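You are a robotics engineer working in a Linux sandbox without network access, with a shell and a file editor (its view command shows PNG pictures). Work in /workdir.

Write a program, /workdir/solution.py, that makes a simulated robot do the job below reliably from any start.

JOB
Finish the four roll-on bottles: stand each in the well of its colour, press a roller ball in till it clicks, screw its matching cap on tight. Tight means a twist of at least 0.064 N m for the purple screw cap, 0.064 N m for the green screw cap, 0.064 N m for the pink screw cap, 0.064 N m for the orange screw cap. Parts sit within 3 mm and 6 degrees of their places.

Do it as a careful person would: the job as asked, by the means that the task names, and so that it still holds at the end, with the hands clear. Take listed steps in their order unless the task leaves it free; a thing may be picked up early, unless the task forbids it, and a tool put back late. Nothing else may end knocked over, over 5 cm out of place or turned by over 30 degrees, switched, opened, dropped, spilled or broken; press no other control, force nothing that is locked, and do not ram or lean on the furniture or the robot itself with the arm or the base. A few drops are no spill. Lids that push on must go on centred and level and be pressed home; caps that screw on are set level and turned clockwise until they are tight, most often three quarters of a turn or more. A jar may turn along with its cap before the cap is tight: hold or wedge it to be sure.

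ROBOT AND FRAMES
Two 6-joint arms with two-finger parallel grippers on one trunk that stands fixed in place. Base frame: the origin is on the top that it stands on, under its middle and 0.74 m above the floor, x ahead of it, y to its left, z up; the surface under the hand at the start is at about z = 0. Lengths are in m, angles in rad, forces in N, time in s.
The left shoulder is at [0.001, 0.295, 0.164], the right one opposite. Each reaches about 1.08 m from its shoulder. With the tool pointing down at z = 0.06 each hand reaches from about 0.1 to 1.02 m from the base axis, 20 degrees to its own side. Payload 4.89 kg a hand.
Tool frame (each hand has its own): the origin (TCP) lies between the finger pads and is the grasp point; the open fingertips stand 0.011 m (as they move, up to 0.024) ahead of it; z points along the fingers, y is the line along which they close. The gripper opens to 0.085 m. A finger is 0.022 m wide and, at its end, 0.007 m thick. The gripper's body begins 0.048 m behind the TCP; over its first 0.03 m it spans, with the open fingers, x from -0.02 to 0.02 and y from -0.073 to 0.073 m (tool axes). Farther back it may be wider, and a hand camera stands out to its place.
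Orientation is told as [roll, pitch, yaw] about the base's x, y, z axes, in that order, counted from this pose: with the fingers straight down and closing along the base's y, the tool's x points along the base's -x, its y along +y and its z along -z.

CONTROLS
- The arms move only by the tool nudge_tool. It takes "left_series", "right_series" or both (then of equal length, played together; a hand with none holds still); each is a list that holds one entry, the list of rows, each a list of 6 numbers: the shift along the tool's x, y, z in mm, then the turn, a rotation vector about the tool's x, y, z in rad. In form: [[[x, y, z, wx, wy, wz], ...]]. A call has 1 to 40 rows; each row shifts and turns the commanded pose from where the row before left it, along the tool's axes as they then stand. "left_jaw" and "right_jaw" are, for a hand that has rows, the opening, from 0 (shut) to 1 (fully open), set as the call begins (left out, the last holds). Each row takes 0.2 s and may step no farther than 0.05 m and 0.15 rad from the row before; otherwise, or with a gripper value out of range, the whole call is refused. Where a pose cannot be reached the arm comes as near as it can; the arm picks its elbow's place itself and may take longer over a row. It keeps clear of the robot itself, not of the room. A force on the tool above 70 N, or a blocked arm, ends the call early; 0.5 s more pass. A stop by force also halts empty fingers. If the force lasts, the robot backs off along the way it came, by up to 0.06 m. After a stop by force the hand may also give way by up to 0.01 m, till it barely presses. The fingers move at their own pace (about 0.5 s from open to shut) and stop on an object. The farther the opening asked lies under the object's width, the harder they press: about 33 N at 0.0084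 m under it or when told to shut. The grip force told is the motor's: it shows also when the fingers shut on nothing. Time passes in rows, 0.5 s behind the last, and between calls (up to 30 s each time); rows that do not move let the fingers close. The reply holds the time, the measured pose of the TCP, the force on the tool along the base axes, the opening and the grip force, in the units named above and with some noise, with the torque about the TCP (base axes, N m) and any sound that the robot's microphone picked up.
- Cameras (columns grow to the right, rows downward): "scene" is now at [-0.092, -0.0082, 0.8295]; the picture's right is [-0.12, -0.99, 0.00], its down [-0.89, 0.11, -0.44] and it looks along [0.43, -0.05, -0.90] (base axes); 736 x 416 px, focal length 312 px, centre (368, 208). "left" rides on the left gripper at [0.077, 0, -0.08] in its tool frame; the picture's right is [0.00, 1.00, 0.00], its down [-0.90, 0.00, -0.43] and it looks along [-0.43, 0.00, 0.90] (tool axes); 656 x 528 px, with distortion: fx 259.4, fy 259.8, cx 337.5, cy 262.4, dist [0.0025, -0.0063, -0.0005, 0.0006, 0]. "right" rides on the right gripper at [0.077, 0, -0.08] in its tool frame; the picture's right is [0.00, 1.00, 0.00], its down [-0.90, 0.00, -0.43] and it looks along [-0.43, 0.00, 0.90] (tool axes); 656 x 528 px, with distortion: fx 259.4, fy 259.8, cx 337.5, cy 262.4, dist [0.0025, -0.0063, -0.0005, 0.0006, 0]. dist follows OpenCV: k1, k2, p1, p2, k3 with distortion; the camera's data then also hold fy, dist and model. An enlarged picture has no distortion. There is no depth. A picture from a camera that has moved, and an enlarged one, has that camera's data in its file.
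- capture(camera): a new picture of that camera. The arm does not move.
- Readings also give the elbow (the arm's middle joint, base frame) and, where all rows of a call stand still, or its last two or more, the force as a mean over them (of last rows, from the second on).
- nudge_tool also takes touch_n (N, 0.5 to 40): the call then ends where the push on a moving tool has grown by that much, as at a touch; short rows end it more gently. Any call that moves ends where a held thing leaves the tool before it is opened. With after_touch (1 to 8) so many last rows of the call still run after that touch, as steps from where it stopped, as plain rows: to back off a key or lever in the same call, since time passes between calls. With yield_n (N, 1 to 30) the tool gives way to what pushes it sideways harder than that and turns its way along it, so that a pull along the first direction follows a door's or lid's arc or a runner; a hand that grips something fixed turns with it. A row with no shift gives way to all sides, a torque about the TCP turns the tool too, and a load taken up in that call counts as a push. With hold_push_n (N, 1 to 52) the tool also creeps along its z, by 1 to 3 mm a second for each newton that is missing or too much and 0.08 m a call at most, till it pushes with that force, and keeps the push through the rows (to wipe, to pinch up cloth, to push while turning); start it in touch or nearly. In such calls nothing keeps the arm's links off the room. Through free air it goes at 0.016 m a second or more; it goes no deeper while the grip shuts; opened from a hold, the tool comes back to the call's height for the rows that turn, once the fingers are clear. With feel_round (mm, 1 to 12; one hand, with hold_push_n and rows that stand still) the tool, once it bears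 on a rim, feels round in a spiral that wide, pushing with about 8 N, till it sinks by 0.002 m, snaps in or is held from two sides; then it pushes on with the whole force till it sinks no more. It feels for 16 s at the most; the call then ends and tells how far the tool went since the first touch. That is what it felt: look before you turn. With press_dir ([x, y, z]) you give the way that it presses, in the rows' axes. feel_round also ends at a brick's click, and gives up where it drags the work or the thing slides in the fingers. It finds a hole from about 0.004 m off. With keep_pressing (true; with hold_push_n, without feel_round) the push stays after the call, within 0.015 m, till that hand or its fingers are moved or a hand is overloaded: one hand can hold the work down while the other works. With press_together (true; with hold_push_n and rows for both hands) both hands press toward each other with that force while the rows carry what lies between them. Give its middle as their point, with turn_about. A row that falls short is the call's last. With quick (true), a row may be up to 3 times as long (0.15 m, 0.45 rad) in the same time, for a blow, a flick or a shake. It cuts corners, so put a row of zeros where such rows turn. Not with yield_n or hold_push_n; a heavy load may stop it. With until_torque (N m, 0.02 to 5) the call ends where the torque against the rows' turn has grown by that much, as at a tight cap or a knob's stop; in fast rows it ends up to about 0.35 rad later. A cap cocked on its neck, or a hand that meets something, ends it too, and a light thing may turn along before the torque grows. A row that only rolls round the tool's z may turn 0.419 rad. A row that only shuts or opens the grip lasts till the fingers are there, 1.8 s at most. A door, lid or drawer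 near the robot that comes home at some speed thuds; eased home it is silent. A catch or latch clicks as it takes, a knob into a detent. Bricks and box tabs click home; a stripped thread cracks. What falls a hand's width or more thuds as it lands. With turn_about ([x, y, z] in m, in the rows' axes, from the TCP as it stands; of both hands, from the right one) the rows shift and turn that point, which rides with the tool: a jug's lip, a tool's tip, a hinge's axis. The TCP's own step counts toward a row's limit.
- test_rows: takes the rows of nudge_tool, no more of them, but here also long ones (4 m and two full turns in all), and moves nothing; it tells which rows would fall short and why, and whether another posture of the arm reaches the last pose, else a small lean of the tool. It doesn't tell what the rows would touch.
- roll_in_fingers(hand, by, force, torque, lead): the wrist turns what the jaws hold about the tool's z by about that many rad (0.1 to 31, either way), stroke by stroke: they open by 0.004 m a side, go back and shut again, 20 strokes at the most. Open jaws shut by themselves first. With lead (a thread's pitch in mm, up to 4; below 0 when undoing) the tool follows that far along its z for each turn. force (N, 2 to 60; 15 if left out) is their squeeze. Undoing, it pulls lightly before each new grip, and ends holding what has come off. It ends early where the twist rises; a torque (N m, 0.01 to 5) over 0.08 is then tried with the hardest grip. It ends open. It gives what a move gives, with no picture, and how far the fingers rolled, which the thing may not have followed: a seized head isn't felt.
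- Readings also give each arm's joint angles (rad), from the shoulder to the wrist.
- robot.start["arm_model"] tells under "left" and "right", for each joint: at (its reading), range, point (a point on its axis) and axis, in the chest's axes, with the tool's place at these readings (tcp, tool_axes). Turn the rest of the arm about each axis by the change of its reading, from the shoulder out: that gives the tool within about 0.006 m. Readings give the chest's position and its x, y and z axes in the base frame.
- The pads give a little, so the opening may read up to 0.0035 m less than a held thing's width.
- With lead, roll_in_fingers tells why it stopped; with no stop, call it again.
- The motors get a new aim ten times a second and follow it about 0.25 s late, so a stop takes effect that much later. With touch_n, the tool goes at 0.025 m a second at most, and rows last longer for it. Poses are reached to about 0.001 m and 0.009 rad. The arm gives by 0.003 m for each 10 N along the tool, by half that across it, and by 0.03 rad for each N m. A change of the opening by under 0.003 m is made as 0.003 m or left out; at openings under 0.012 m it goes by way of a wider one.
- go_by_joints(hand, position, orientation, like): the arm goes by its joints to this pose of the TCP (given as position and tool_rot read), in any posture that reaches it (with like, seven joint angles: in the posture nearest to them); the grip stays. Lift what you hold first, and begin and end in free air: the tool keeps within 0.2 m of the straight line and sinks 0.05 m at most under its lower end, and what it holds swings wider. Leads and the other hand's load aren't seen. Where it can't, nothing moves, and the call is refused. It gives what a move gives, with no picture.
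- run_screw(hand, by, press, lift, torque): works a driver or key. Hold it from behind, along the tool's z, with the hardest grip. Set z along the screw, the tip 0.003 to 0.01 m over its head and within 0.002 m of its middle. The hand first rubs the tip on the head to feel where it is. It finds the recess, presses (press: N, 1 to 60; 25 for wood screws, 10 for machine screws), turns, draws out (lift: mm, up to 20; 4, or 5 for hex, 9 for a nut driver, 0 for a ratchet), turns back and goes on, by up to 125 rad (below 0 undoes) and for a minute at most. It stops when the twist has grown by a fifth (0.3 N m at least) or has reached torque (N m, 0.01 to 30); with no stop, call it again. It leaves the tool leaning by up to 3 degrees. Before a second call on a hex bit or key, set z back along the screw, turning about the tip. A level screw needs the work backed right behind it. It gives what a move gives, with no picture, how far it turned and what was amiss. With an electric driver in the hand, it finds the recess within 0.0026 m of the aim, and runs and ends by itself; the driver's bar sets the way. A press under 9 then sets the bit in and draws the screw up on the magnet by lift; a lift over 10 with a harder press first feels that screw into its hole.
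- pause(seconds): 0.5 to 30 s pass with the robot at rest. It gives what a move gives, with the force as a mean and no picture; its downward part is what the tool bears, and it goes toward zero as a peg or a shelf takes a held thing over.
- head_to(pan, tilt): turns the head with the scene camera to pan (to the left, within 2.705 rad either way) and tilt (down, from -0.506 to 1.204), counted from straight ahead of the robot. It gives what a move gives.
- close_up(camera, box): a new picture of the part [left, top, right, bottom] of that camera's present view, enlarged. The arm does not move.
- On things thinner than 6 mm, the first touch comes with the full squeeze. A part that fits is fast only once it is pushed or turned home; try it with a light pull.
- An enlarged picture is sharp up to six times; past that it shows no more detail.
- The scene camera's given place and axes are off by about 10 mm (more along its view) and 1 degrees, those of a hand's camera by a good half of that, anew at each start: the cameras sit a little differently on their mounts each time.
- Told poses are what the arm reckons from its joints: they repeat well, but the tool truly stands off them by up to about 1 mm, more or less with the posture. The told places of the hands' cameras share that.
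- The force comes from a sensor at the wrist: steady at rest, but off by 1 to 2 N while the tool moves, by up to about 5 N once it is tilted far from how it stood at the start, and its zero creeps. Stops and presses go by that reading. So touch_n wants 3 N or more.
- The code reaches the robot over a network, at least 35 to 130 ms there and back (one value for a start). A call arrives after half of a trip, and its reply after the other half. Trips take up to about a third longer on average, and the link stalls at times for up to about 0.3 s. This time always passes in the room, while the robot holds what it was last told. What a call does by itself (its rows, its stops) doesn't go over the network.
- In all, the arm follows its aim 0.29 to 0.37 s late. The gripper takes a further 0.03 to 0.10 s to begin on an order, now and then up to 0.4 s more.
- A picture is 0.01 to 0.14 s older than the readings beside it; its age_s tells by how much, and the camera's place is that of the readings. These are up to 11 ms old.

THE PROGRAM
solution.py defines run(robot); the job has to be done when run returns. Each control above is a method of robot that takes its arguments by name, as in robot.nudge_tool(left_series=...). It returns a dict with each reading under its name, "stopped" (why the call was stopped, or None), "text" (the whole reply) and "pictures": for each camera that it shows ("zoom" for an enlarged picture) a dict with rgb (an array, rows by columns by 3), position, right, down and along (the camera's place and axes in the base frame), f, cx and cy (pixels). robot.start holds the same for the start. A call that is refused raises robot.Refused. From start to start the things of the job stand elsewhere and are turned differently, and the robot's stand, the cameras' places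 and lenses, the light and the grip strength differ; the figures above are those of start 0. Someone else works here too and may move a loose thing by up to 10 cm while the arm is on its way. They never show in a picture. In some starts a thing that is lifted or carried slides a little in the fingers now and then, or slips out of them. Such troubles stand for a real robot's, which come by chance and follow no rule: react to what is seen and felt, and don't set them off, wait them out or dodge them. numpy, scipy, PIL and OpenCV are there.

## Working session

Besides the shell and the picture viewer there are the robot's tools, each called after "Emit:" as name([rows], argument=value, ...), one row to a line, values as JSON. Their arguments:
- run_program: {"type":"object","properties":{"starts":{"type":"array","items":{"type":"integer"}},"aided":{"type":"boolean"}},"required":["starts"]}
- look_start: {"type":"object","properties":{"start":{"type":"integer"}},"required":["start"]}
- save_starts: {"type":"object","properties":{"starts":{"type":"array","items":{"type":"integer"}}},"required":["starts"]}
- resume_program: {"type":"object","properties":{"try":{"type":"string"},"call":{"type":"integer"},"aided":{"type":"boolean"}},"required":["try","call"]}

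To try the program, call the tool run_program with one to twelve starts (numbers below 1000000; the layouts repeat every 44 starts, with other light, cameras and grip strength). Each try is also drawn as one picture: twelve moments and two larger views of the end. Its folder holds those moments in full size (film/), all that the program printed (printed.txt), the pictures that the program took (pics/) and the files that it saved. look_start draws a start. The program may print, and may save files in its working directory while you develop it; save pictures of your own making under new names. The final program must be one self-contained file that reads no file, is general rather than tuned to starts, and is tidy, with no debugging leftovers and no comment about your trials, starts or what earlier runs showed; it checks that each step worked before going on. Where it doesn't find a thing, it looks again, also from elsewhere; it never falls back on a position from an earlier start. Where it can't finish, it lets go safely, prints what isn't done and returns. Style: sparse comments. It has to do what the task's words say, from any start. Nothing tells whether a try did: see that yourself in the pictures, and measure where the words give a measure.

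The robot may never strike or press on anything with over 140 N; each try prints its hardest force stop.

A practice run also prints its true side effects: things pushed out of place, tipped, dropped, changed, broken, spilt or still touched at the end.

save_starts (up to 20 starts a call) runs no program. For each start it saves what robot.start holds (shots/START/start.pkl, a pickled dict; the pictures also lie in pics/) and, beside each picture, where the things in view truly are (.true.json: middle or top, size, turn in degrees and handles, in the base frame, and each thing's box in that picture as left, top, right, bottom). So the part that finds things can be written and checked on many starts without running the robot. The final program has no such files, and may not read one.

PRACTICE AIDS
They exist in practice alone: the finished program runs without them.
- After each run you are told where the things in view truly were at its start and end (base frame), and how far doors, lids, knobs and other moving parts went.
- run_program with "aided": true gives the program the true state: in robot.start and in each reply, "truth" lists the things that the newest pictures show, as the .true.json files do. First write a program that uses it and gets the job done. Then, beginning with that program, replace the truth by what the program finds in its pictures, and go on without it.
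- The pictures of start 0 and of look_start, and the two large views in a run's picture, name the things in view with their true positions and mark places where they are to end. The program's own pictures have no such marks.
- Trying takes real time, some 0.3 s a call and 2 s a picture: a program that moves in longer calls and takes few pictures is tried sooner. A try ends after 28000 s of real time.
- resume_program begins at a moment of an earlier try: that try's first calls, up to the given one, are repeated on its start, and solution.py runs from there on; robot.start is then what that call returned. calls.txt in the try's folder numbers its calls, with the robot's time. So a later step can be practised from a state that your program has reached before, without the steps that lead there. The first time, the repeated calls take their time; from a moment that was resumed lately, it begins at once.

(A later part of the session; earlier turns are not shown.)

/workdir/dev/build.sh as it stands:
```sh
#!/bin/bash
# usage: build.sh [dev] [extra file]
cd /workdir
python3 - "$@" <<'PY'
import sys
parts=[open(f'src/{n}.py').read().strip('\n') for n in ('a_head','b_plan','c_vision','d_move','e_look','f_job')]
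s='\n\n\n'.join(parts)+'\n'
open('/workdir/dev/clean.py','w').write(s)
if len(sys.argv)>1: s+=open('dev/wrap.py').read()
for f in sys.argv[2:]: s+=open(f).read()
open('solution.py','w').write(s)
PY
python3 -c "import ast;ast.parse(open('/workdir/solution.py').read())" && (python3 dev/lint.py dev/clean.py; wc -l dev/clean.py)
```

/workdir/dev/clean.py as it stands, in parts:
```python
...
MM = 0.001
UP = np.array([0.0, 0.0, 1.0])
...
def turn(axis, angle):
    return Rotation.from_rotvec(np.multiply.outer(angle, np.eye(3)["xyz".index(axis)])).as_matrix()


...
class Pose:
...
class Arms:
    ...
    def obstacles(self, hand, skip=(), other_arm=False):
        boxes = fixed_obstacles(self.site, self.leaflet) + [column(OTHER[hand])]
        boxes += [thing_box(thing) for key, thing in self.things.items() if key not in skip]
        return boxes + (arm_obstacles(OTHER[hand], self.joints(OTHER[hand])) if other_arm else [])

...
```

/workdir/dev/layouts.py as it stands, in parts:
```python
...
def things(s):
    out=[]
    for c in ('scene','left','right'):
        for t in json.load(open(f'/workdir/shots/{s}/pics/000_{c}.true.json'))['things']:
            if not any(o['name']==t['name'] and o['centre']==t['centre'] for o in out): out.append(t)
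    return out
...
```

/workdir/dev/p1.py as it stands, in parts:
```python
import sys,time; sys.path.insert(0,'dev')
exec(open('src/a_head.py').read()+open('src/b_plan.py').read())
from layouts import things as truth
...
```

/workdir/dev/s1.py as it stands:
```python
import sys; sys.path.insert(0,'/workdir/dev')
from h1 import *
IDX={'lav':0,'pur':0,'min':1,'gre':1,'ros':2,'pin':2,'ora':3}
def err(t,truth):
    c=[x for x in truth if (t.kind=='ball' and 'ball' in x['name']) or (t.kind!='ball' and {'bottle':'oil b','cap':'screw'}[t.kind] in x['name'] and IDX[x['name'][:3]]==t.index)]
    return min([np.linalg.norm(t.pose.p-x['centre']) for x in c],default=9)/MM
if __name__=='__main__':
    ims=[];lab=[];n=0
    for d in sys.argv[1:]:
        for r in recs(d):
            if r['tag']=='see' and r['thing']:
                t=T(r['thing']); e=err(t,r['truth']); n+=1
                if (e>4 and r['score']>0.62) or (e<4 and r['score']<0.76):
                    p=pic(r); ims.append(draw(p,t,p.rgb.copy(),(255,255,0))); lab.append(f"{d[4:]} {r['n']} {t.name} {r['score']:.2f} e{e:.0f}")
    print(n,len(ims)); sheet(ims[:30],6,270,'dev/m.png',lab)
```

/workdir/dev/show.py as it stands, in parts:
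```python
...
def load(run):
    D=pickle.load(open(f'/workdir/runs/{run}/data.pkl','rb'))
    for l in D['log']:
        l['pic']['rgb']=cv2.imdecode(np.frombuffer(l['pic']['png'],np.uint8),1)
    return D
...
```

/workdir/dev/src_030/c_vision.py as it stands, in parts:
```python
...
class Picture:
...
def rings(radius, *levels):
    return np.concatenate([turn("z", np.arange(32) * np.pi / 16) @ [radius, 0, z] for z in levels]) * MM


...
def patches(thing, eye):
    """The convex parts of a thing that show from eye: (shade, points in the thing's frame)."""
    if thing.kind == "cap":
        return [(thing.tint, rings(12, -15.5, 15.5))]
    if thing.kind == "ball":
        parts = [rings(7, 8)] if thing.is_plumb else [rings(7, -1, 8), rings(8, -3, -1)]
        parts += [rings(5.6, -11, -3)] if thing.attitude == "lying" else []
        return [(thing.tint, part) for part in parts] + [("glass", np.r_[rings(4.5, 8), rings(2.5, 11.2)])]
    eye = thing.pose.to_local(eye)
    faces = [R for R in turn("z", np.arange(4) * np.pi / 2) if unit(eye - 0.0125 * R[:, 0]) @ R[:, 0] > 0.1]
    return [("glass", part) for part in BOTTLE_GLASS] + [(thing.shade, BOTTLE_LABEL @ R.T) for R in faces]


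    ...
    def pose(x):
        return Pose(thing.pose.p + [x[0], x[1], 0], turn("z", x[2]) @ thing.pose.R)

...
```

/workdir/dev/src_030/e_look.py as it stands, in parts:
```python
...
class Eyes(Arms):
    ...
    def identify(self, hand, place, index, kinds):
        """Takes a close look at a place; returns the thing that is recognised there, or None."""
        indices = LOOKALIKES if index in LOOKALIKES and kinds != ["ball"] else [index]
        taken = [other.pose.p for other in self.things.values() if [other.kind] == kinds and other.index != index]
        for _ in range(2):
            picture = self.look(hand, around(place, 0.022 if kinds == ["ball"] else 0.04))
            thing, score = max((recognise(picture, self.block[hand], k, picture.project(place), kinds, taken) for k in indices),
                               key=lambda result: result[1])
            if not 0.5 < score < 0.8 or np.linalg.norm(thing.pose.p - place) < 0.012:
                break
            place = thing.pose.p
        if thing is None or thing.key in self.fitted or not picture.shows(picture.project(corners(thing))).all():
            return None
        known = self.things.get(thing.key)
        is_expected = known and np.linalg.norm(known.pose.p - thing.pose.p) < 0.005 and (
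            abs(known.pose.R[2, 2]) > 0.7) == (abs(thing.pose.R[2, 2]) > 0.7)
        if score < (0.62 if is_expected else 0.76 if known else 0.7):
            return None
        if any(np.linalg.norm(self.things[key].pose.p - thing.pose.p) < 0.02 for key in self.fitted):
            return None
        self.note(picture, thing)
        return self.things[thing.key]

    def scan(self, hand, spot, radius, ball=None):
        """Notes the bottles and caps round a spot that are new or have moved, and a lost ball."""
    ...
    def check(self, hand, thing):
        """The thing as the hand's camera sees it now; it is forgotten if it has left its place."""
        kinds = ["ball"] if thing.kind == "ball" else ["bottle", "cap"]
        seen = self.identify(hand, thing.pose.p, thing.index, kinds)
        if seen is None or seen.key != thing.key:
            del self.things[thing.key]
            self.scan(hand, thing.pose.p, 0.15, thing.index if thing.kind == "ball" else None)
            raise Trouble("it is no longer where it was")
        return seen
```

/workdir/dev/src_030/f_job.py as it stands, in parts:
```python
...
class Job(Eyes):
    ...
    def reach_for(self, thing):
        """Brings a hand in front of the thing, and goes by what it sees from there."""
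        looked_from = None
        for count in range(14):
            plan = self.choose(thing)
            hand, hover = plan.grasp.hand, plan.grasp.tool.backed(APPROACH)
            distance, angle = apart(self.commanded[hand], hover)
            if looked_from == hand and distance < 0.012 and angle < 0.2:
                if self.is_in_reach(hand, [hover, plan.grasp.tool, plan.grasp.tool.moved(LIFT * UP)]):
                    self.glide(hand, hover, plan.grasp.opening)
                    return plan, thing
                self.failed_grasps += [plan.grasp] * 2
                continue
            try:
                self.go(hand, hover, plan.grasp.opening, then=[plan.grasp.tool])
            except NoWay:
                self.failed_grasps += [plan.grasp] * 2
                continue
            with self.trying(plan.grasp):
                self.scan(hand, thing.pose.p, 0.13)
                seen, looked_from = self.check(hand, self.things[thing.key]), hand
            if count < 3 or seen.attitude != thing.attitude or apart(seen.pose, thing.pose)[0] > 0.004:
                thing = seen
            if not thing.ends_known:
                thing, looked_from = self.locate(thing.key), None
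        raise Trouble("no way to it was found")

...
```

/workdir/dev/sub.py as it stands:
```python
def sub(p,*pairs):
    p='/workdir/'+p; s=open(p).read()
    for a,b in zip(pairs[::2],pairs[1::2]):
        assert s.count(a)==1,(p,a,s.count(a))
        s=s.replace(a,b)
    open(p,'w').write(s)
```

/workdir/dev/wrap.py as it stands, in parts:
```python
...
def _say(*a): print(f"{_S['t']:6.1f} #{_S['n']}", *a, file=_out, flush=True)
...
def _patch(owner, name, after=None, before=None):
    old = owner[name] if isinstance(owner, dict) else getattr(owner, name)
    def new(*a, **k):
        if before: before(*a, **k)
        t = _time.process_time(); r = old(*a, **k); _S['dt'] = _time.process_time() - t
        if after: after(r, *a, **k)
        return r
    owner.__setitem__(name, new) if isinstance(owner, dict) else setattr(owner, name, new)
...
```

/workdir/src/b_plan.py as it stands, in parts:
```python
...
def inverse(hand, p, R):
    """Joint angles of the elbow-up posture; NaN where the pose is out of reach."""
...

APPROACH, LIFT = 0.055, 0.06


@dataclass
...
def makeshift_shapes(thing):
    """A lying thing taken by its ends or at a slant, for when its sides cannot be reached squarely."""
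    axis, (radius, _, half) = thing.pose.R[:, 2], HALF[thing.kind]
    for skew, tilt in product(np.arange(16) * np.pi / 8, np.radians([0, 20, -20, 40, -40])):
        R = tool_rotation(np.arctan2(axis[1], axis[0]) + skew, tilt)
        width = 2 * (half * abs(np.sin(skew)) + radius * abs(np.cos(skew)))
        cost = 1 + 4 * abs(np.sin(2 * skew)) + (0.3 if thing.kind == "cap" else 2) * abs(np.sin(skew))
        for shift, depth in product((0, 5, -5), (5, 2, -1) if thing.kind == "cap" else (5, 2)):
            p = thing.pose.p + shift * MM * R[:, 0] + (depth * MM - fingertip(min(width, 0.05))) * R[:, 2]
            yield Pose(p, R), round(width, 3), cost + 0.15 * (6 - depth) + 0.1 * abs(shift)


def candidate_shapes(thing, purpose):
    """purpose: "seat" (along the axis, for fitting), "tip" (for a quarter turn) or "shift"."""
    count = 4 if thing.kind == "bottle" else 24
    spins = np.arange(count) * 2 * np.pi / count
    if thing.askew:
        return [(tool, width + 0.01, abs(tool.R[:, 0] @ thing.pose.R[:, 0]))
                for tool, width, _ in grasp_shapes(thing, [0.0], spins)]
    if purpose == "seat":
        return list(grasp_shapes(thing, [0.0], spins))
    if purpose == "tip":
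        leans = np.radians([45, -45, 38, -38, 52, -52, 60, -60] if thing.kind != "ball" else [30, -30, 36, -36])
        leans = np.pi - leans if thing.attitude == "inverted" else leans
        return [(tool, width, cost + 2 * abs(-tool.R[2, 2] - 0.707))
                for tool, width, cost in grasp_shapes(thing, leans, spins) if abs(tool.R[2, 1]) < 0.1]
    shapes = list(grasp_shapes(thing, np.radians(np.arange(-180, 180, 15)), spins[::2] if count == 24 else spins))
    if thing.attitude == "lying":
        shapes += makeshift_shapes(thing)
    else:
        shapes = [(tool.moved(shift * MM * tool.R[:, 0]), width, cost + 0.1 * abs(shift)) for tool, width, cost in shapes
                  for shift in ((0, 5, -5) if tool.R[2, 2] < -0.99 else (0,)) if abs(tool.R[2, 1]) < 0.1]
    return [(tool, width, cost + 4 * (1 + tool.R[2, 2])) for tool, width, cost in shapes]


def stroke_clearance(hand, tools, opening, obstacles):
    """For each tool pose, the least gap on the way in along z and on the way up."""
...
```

View /workdir/dev/m.png

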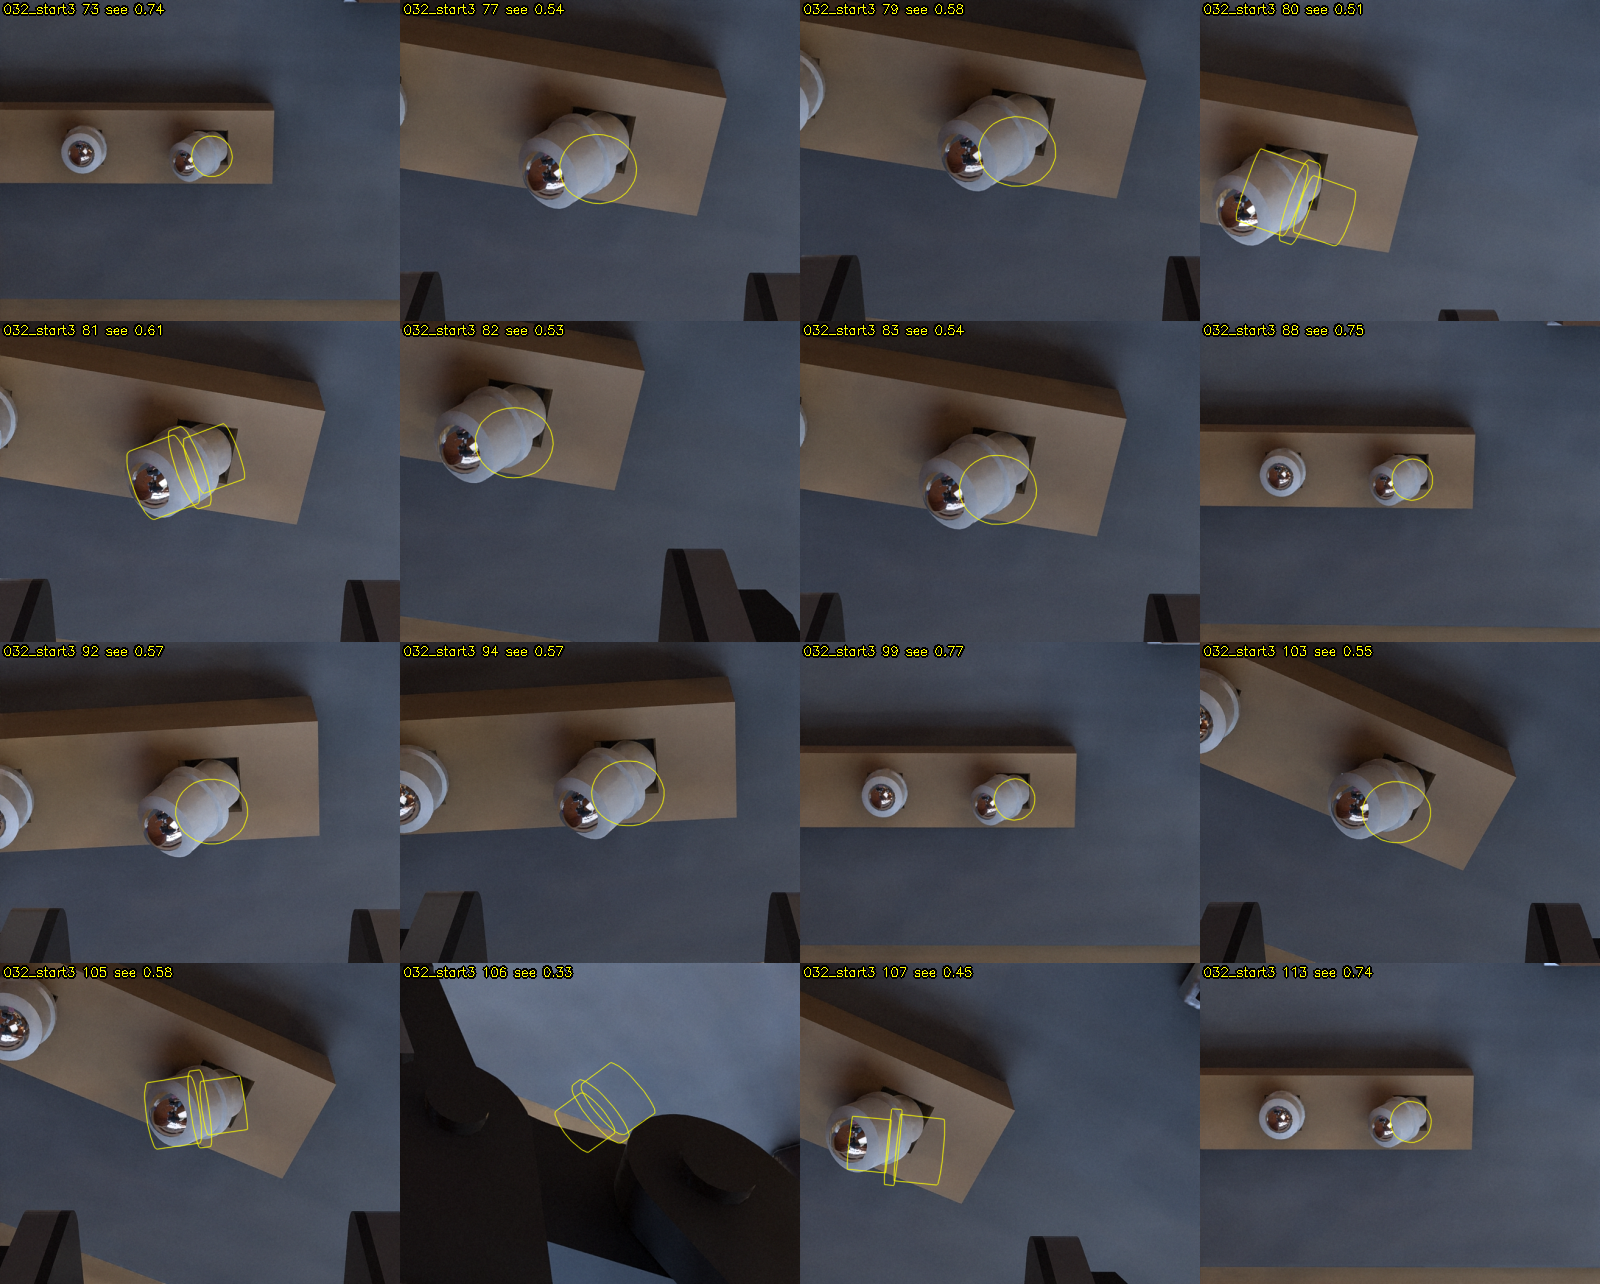

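```bash
cd /workdir && cat dev/b5.py dev/b6.py
```

```text
# collects ball pictures of the drop runs into a compact set
import sys; sys.path.insert(0,'/workdir/dev')
from s1 import *
out=[]; seen={}
for d in sys.argv[1:]:
    for r in recs(d):
        if r['tag']=='see' and r['kinds']==['ball']:
            p=pic(r); site=Pose(*r['site']); B=[t for t in r['truth'] if 'ball' in t['name']]
            near=[t for t in B if np.linalg.norm(p.project(np.array(t['centre']))-r['pixel'])/p.scale_at(np.array(t['centre']))<0.015]
            cat='false'; t=None
            if near:
                t=near[0]; z=round(t['centre'][2]*1000)
                cat='socket' if z==31 else 'askew' if 8<t['tilt']<60 else 'rack' if z>33 else 'upright' if t['tilt']<8 else 'table' if z<15 else 'board'
            key=(d,cat,tuple((p.pose.p*40).round()),tuple((p.on_level(r['pixel'],0.03)*30).round()))
            seen[key]=seen.get(key,0)+1
            if seen[key]<2: out.append(dict(r,d=d,cat=cat,true=t,truth=B))
pickle.dump(out,open('dev/balls.pkl','wb'))
import collections; print(collections.Counter(r['cat'] for r in out))
import sys; sys.path.insert(0,'/workdir/dev')
from s1 import *
from multiprocessing import Pool
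cv2.setNumThreads(1)
A=pickle.load(open('/workdir/dev/balls.pkl','rb'))
def job(i):
    r=A[i]; t,sc=recognise(pic(r),Pose(*r['site']),0,r['pixel'],['ball'],[np.array(b['centre']) for b in r['truth'] if b is not r['true'] and b!=r['true']])
    if t and t.askew and r['cat']=='askew' and np.linalg.norm(t.pose.p-r['true']['centre'])<0.009: t.pose=Pose(np.array(r['true']['centre']),t.pose.R@turn('y',np.radians(r['true']['tilt'])))
    elif t and t.askew: t.pose.R=turn('y',1)
    return t and (t.pose.p,t.pose.R),float(sc)
if __name__=='__main__':
    R=pickle.load(open("/tmp/b6.pkl","rb")) if sys.argv[1:] else Pool(2).map(job,range(len(A)),4); pickle.dump(R,open('/tmp/b6.pkl','wb'))
    for cat in ('socket','upright','askew','rack','board','table','false'):
        L=[]
        for i,(r,(t,sc)) in enumerate(zip(A,R)):
            if r['cat']==cat and t:
                tilt=np.degrees(np.arccos(np.clip(t[1][2,2],-1,1))); e=np.linalg.norm(t[0]-r['true']['centre'])/MM if r['true'] else 0
                L.append((round(sc*100),i,r['true'] is None or (e<3.5 and abs(tilt-r['true']['tilt'])<25),round(e),round(tilt)))
        good=sorted(x[0] for x in L if x[2])
        print(cat,len(L),'good',len(good),np.percentile(good,[0,10,25,50,75,90,100]).round().astype(int), 'bad:',' '.join(f'{i}:{s}/e{e}/t{t}' for s,i,ok,e,t in sorted(L)[::-1][:99] if not ok)[:420] if cat!='false' else [(s,i) for s,i,*_ in sorted(L)[-8:]])
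```

```bash
cd /workdir && export OMP_NUM_THREADS=1 && python3 dev/b5.py $(ls -d runs/025_* runs/032_* | xargs -n1 basename) && time python3 dev/b6.py | cut -c1-330
```

```text
Counter({'false': 264, 'board': 137, 'upright': 92, 'askew': 77, 'rack': 65, 'socket': 48, 'table': 30})
socket 48 good 45 [81 86 87 89 91 92 92] bad: 595:81/e1/t57 634:78/e9/t0 142:71/e11/t0
upright 92 good 90 [84 88 89 90 91 91 92] bad: 639:69/e4/t0 193:61/e13/t90
askew 77 good 66 [50 62 75 82 88 91 93] bad: 68:72/e1/t90 326:71/e33/t90 24:66/e15/t0 323:62/e34/t90 52:58/e35/t90 650:55/e15/t90 649:55/e15/t90 22:50/e26/t0 702:47/e5/t90 53:45/e10/t90 43:43/e9/t90
rack 65 good 49 [63 76 84 87 90 90 93] bad: 518:88/e11/t57 517:88/e11/t57 164:76/e24/t90 141:76/e24/t90 708:66/e7/t90 709:65/e7/t90 531:63/e7/t0 687:56/e7/t90 215:56/e22/t90 684:55/e3/t57 502:53/e19/t90 161:53/e8/t90 503:50/e36/t90 682:49/e14/t90 393:47/e224/t0 216:38/e28/t90
board 137 good 112 [69 76 79 85 91 93 97] bad: 613:94/e3/t90 612:93/e3/t90 611:93/e3/t90 479:90/e2/t90 568:86/e2/t90 478:79/e2/t90
table 30 good 26 [43 66 67 75 79 84 90] bad: 297:90/e3/t90 404:60/e4/t90 296:49/e2/t90 496:41/e5/t90
false 260 good 260 [ 0 21 27 36 42 47 62] bad: [(56, 14), (57, 506), (57, 661), (58, 11), (58, 150), (58, 672), (59, 13), (62, 314)]
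real	2m42.527s
user	5m1.663s
sys	0m2.509s
```

```bash
cd /workdir && python3 - <<'E'
import sys; sys.path.insert(0,'dev')
from sub import sub
sub('src/c_vision.py','''        parts += [rings(5.6, -11, -3)] if thing.attitude == "lying" else []''','''        parts += [rings(5.6, -11, -3)] if thing.pose.R[2, 2] < 0.9 else []''')
sub('src/b_plan.py','product((0, 5, -5), (5, 2, -1) if','product((0, 4, -4, 7.5, -7.5), (5, 2, -1) if','cost + 0.15 * (6 - depth) + 0.1 * abs(shift)','cost + 0.15 * (6 - depth) + 0.04 * shift ** 2')
E
dev/build.sh; export OMP_NUM_THREADS=1; python3 dev/b6.py | cut -c1-330
```

```text
longest line 133
1763 dev/clean.py
socket 48 good 45 [81 86 87 89 91 92 92] bad: 595:81/e1/t57 634:78/e9/t0 142:71/e11/t0
upright 92 good 90 [84 88 89 90 91 91 92] bad: 639:69/e4/t0 193:61/e13/t90
askew 77 good 63 [54 66 73 81 89 91 93] bad: 76:73/e3/t90 326:71/e33/t90 209:68/e1/t90 24:66/e15/t0 323:62/e34/t90 52:58/e35/t90 650:55/e15/t90 649:55/e15/t90 712:50/e8/t90 22:50/e26/t0 702:47/e5/t90 53:45/e10/t90 43:43/e9/t90 63:37/e15/t0
rack 65 good 46 [63 78 85 87 90 90 93] bad: 518:88/e11/t57 517:88/e11/t57 514:77/e4/t57 164:76/e24/t90 141:76/e24/t90 371:74/e5/t57 679:69/e3/t57 708:66/e7/t90 709:65/e7/t90 531:62/e5/t57 687:56/e7/t90 215:56/e22/t90 684:53/e7/t90 502:53/e19/t90 161:53/e8/t90 503:50/e36/t90 682:49/e14/t90 393:47/e224/t0 216:38/e28/t90
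board 137 good 112 [69 76 79 85 91 93 97] bad: 613:94/e3/t90 612:93/e3/t90 611:93/e3/t90 479:90/e2/t90 568:86/e2/t90 478:79/e2/t90
table 30 good 26 [43 66 67 75 79 84 90] bad: 297:90/e3/t90 404:60/e4/t90 296:49/e2/t90 496:41/e5/t90
false 260 good 260 [ 0 21 27 36 42 47 62] bad: [(56, 14), (57, 506), (57, 661), (58, 11), (58, 150), (58, 672), (59, 13), (62, 314)]
```

```bash
cd /workdir && python3 - <<'E'
import sys; sys.path.insert(0,'dev')
from sub import sub
sub('src/c_vision.py','''if thing.pose.R[2, 2] < 0.9 else []''','''if thing.attitude == "lying" else []''')
sub('src/b_plan.py','''cost + 0.1 * abs(shift)) for tool, width, cost in shapes
                  for shift in ((0, 5, -5) if''','''cost + 0.04 * shift ** 2) for tool, width, cost in shapes
                  for shift in (OFF_CENTRE if''','product((0, 4, -4, 7.5, -7.5), (5','product(OFF_CENTRE, (5','''APPROACH, LIFT = 0.055, 0.06
''','''APPROACH, LIFT = 0.055, 0.06
OFF_CENTRE = (0, 4, -4, 7.5, -7.5)      # mm across the pads
''')
sub('src/e_look.py','''        if score < (0.62 if is_expected else''','''        if score < (0.62 - 0.1 * known.askew if is_expected else''',
'''            del self.things[thing.key]
            self.scan(''','''            self.things.pop(thing.key, None)
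            self.scan(''')
sub('src/f_job.py','self.check(hand, self.things[thing.key]), hand','self.check(hand, self.things.get(thing.key, thing)), hand')
E
python3 dev/mv.py runs/030_start40 | tail -3; grep -E "pink cap" runs/030_start40/log.txt | cut -c1-120 | sed -n '1,14p'
cat > dev/crook.py <<'E'

_LIMIT = 25
_R = np.random.default_rng(); _done = set(); _pick = Job.pick
def _p(s, grasp, thing):
    if thing.attitude == 'upright' and grasp.tool.R[2, 2] < -0.999 and not thing.askew and thing.key not in _done:
        _done.add(thing.key)
        for _ in range(10 if _R.random() < {'bottle': 0.4, 'ball': 0.4, 'cap': 1}[thing.kind] else 0):
            a = np.radians(_R.uniform(2, {'bottle': 10, 'ball': 12, 'cap': 25}[thing.kind])) * _R.choice([-1, 1])
            dx, dz = _R.normal(0, 1.5), _R.uniform(0, 3 if thing.kind == 'ball' else 10)
            pinch = Pose(0.018 * UP, np.eye(3))
            tool = grasp.tool @ pinch @ Pose(np.array([dx, 0, -dz]) * MM, turn('y', a)) @ pinch.inverse()
            if stroke_clearance(grasp.hand, [tool], grasp.opening, s.obstacles(grasp.hand, [thing.key], True))[0][0] > 0.003:
                _say('CROOK', thing.name, round(np.degrees(a)), round(dx, 1), round(dz, 1))
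                _pick(s, replace(grasp, tool=tool), thing)
                s.load[grasp.hand].pose = grasp.tool.inverse() @ thing.pose
                return
    _pick(s, grasp, thing)
Job.pick = _p
_patch(Job, 'run_down', lambda r, *a: _say('run_down', r))
E
dev/build.sh dev dev/crook.py
```

```text
030_start40 purple cap (91, [0.403, -0.017, 0.024]) -> 106 [0.4, -0.018, 0.024] picked 307
  62.2 #53   see ('pink cap', 'lying') 0.15 err [-88.3  21.2   0. ] tilt 90
  62.2 #54   see ('pink cap', 'lying') 0.35 err [136.6 210.8 -12. ] tilt 90
  62.2 #57   see ('pink cap', 'lying') 0.4 err [138.7  10.5 -12. ] tilt 90
  62.2 #58   see ('pink cap', 'lying') 0.91 err [-0.1 -0.3  0. ] tilt 90
  62.2 #60   see ('pink cap', 'lying') 0.3 err [136.1 157.6 -12. ] tilt 90
  72.0 #70   see ('pink cap', 'lying') 0.37 err [111.3 -68.7 -12. ] tilt 90
  72.0 #71   see ('pink cap', 'lying') 0.27 err [-333.2  163.5  -12. ] tilt 90
  72.0 #72   see ('pink cap', 'lying') 0.35 err [-191.7   93.7   36. ] tilt 90
  72.0 #73   see ('pink cap', 'lying') 0.31 err [-178.7   92.9   36. ] tilt 90
  72.0 #74   see ('pink cap', 'upright') 0.25 err [-186.3   97.    39.5] tilt 90
  72.0 #75   see ('pink cap', 'upright') 0.23 err [-187.3   95.7   39.5] tilt 90
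  87.4 #86   see ('pink cap', 'lying') 0.93 err [-0.4 -0.9 -0. ] tilt 90
  87.4 #86   plan pink cap lying tip right cost 1.5 down -0.87 cpu 0.1
  90.4 #90   see ('pink cap', 'lying') 0.43 err [235.8  10.3 -12. ] tilt 90
longest line 133
1764 dev/clean.py
```

Emit:
run_program(starts=[5,8,11,13], aided=true)

```text
start 5: the program ran to its end; ended at 790 s after 566 calls; force stops 0; side effects: none; picture: runs/033_start5/film.png
truly, at the start (base frame, m): lavender oil bottle middle [0.256, 0.243, 0.048], turned 76.0 degrees; mint oil bottle middle [0.151, 0.311, 0.048], turned 163.0 degrees; rose oil bottle middle [0.331, 0.009, 0.048], turned -76.0 degrees; orange oil bottle middle [0.381, -0.021, 0.048], turned -72.0 degrees; roller ball middle [0.378, -0.17, 0.031], turned -79.0 degrees; purple screw cap middle [0.17, -0.085, 0.024], turned -163.0 degrees; roller ball middle [0.386, -0.214, 0.031], turned -79.0 degrees; green screw cap middle [0.309, -0.363, 0.024], turned 45.0 degrees; roller ball middle [0.395, -0.259, 0.031], turned -79.0 degrees; pink screw cap middle [0.115, 0.026, 0.012], turned -149.0 degrees; roller ball middle [0.403, -0.303, 0.031], turned -79.0 degrees; orange screw cap middle [0.183, -0.201, 0.024], turned -73.0 degrees; roll-on bottle leaflet middle [0.531, 0.067, 0.133], turned -78.0 degrees
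truly, at the end (base frame, m): lavender oil bottle middle [0.242, 0.06, 0.06], turned 8.0 degrees; mint oil bottle middle [0.253, 0.005, 0.06], turned 98.0 degrees; rose oil bottle middle [0.263, -0.05, 0.06], turned -82.0 degrees; orange oil bottle middle [0.274, -0.105, 0.06], turned -82.0 degrees; roller ball middle [0.242, 0.06, 0.098], turned -71.0 degrees; purple screw cap middle [0.242, 0.06, 0.098], turned -58.0 degrees; roller ball middle [0.253, 0.005, 0.098], turned -71.0 degrees; green screw cap middle [0.253, 0.005, 0.098], turned -152.0 degrees; pink screw cap middle [0.263, -0.05, 0.098], turned -161.0 degrees; roller ball middle [0.274, -0.105, 0.098], turned -71.0 degrees; orange screw cap middle [0.274, -0.105, 0.098], turned 34.0 degrees; capping block middle [0.258, -0.022, 0.03], turned -79.0 degrees; grey work board middle [0.278, -0.019, 0.014], turned -79.0 degrees; roll-on bottle leaflet middle [0.531, 0.067, 0.133], turned -78.0 degrees
189s #144 orange bottle: it did not go into its seat
335s #262 green cap: it did not go into its seat
583s #433 pink cap: it did not go into its seat
728s #526 orange cap: it did not go into its seat
t 790.1 calls 566 real 1698

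start 8: the program ran to its end; ended at 715 s after 506 calls; force stops 0; side effects: none; picture: runs/033_start8/film.png
truly, at the start (base frame, m): lavender oil bottle middle [0.274, 0.125, 0.048], turned -113.0 degrees; mint oil bottle middle [0.314, 0.196, 0.048], turned -150.0 degrees; rose oil bottle middle [0.266, 0.213, 0.048], turned 89.0 degrees; orange oil bottle middle [0.131, 0.007, 0.048], turned -178.0 degrees; roller ball middle [0.349, -0.154, 0.031], turned -76.0 degrees; purple screw cap middle [0.053, -0.078, 0.012], turned 50.0 degrees; roller ball middle [0.361, -0.198, 0.031], turned -76.0 degrees; green screw cap middle [0.439, -0.252, 0.024], turned 94.0 degrees; roller ball middle [0.372, -0.242, 0.031], turned -76.0 degrees; pink screw cap middle [0.144, -0.113, 0.024], turned 98.0 degrees; roller ball middle [0.383, -0.285, 0.031], turned -76.0 degrees; orange screw cap middle [0.286, 0.022, 0.024], turned -78.0 degrees; roll-on bottle leaflet middle [0.52, -0.022, 0.133], turned -77.0 degrees
truly, at the end (base frame, m): lavender oil bottle middle [0.2, 0.067, 0.06], turned -168.0 degrees; mint oil bottle middle [0.214, 0.013, 0.06], turned -168.0 degrees; rose oil bottle middle [0.227, -0.042, 0.06], turned 105.0 degrees; orange oil bottle middle [0.242, -0.096, 0.06], turned -168.0 degrees; roller ball middle [0.2, 0.067, 0.098], turned -64.0 degrees; purple screw cap middle [0.2, 0.067, 0.098], turned -63.0 degrees; roller ball middle [0.214, 0.013, 0.098], turned -64.0 degrees; green screw cap middle [0.214, 0.013, 0.098], turned -13.0 degrees; roller ball middle [0.227, -0.042, 0.098], turned -61.0 degrees; pink screw cap middle [0.036, 0.33, 0.012], turned 112.0 degrees; roller ball middle [0.242, -0.096,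 0.098], turned -64.0 degrees; orange screw cap middle [0.242, -0.096, 0.098], turned 142.0 degrees; capping block middle [0.221, -0.014, 0.03], turned -76.0 degrees; grey work board middle [0.24, -0.01, 0.014], turned -76.0 degrees
110s #95 purple bottle: it did not go into its seat
488s #358 pink cap: it is not on the bottle's neck
489s #364 pink cap: it is no longer where it was
524s #388 pink cap: neither hand can get at it
655s #477 pink cap: neither hand can get at it
712s #504 pink cap: neither hand can get at it
715s #506 Not done: the pink bottle does not have its cap on tight.
t 715.1 calls 506 real 1472

start 11: the program ran to its end; ended at 1455 s after 1126 calls; force stops 0; side effects: none; picture: runs/033_start11/film.png
truly, at the start (base frame, m): lavender oil bottle middle [0.251, 0.375, 0.048], turned -57.0 degrees; mint oil bottle middle [0.422, 0.31, 0.048], turned 68.0 degrees; rose oil bottle middle [0.209, 0.105, 0.048], turned -51.0 degrees; orange oil bottle middle [0.332, 0.271, 0.048], turned -120.0 degrees; roller ball middle [0.383, -0.105, 0.031], turned -94.0 degrees; purple screw cap middle [0.177, -0.304, 0.012], turned -100.0 degrees; roller ball middle [0.38, -0.15, 0.031], turned -94.0 degrees; green screw cap middle [0.273, -0.264, 0.024], turned 75.0 degrees; roller ball middle [0.376, -0.195, 0.031], turned -94.0 degrees; pink screw cap middle [0.323, -0.162, 0.024], turned 91.0 degrees; roller ball middle [0.373, -0.24, 0.031], turned -94.0 degrees; orange screw cap middle [0.386, 0.016, 0.024], turned 9.0 degrees; roll-on bottle leaflet middle [0.601, 0.072, 0.133], turned -96.0 degrees; grey work board middle [0.326, 0.067, 0.014], turned -94.0 degrees; capping block middle [0.306, 0.068, 0.03], turned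 -94.0 degrees
truly, at the end (base frame, m): lavender oil bottle middle [0.312, 0.152, 0.06], turned -97.0 degrees; mint oil bottle middle [0.308, 0.096, 0.06], turned -7.0 degrees; rose oil bottle middle [0.304, 0.04, 0.06], turned -97.0 degrees; orange oil bottle middle [0.3, -0.016, 0.06], turned 173.0 degrees; purple screw cap middle [0.312, 0.152, 0.098], turned 37.0 degrees; green screw cap middle [0.308, 0.096, 0.098], turned 17.0 degrees; pink screw cap middle [0.304, 0.04, 0.098], turned -43.0 degrees; orange screw cap middle [0.3, -0.016, 0.098], turned 0.0 degrees; linen towel middle [-0.267, -0.474, 0.232], its own corners [[-0.124, -0.472, 0.094], [-0.399, -0.456, 0.098], [-0.402, -0.479, 0.146], [-0.128, -0.497, 0.149]], 7% lying open
45s #57 purple bottle: it is no longer where it was
178s #163 orange bottle: it did not go into its seat
525s #379 green cap: the left arm fell short of its goal
526s #398 green cap: it is no longer where it was
719s #568 green cap: it was not found
1184s #904 green cap: it was not found
1455s #1126 green cap: it was not found
1455s #1126 Not done: the green bottle does not have its cap on tight.
t 1454.8 calls 1126 real 2903

start 13: the program ran to its end; ended at 823 s after 576 calls; force stops 0; side effects: none; picture: runs/033_start13/film.png
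truly, at the start (base frame, m): lavender oil bottle middle [0.312, 0.196, 0.048], turned -166.0 degrees; mint oil bottle middle [0.481, 0.19, 0.048], turned 13.0 degrees; rose oil bottle middle [0.369, 0.159, 0.048], turned -31.0 degrees; orange oil bottle middle [0.301, 0.391, 0.013], turned 158.0 degrees; purple screw cap middle [0.263, -0.345, 0.024], turned 148.0 degrees; roller ball middle [0.366, -0.24, 0.031], turned -99.0 degrees; green screw cap middle [0.247, 0.052, 0.024], turned 134.0 degrees; roller ball middle [0.359, -0.284, 0.031], turned -99.0 degrees; pink screw cap middle [0.398, -0.161, 0.024], turned -139.0 degrees; roller ball middle [0.352, -0.329, 0.031], turned -99.0 degrees; orange screw cap middle [0.305, -0.203, 0.024], turned -163.0 degrees; roll-on bottle leaflet middle [0.571, -0.175, 0.133], turned -97.0 degrees
truly, at the end (base frame, m): lavender oil bottle middle [0.324, 0.067, 0.06], turned 168.0 degrees; mint oil bottle middle [0.315, 0.012, 0.06], turned -12.0 degrees; rose oil bottle middle [0.306, -0.043, 0.06], turned -12.0 degrees; orange oil bottle middle [0.298, -0.099, 0.06], turned 78.0 degrees; purple screw cap middle [0.324, 0.067, 0.098], turned 59.0 degrees; green screw cap middle [0.315, 0.012, 0.098], turned 141.0 degrees; pink screw cap middle [0.306, -0.043, 0.098], turned -88.0 degrees; roller ball middle [0.298, -0.099, 0.098], turned -51.0 degrees; orange screw cap middle [0.298, -0.099, 0.098], turned 104.0 degrees; capping block middle [0.311, -0.016, 0.03], turned -99.0 degrees; grey work board middle [0.331, -0.019, 0.014], turned -99.0 degrees; roll-on bottle leaflet middle [0.571, -0.175, 0.133], turned -97.0 degrees
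243s #195 roller ball: it did not go into its seat
480s #358 green cap: it did not go into its seat
710s #503 orange cap: it is not on the bottle's neck
t 822.7 calls 576 real 1820
```

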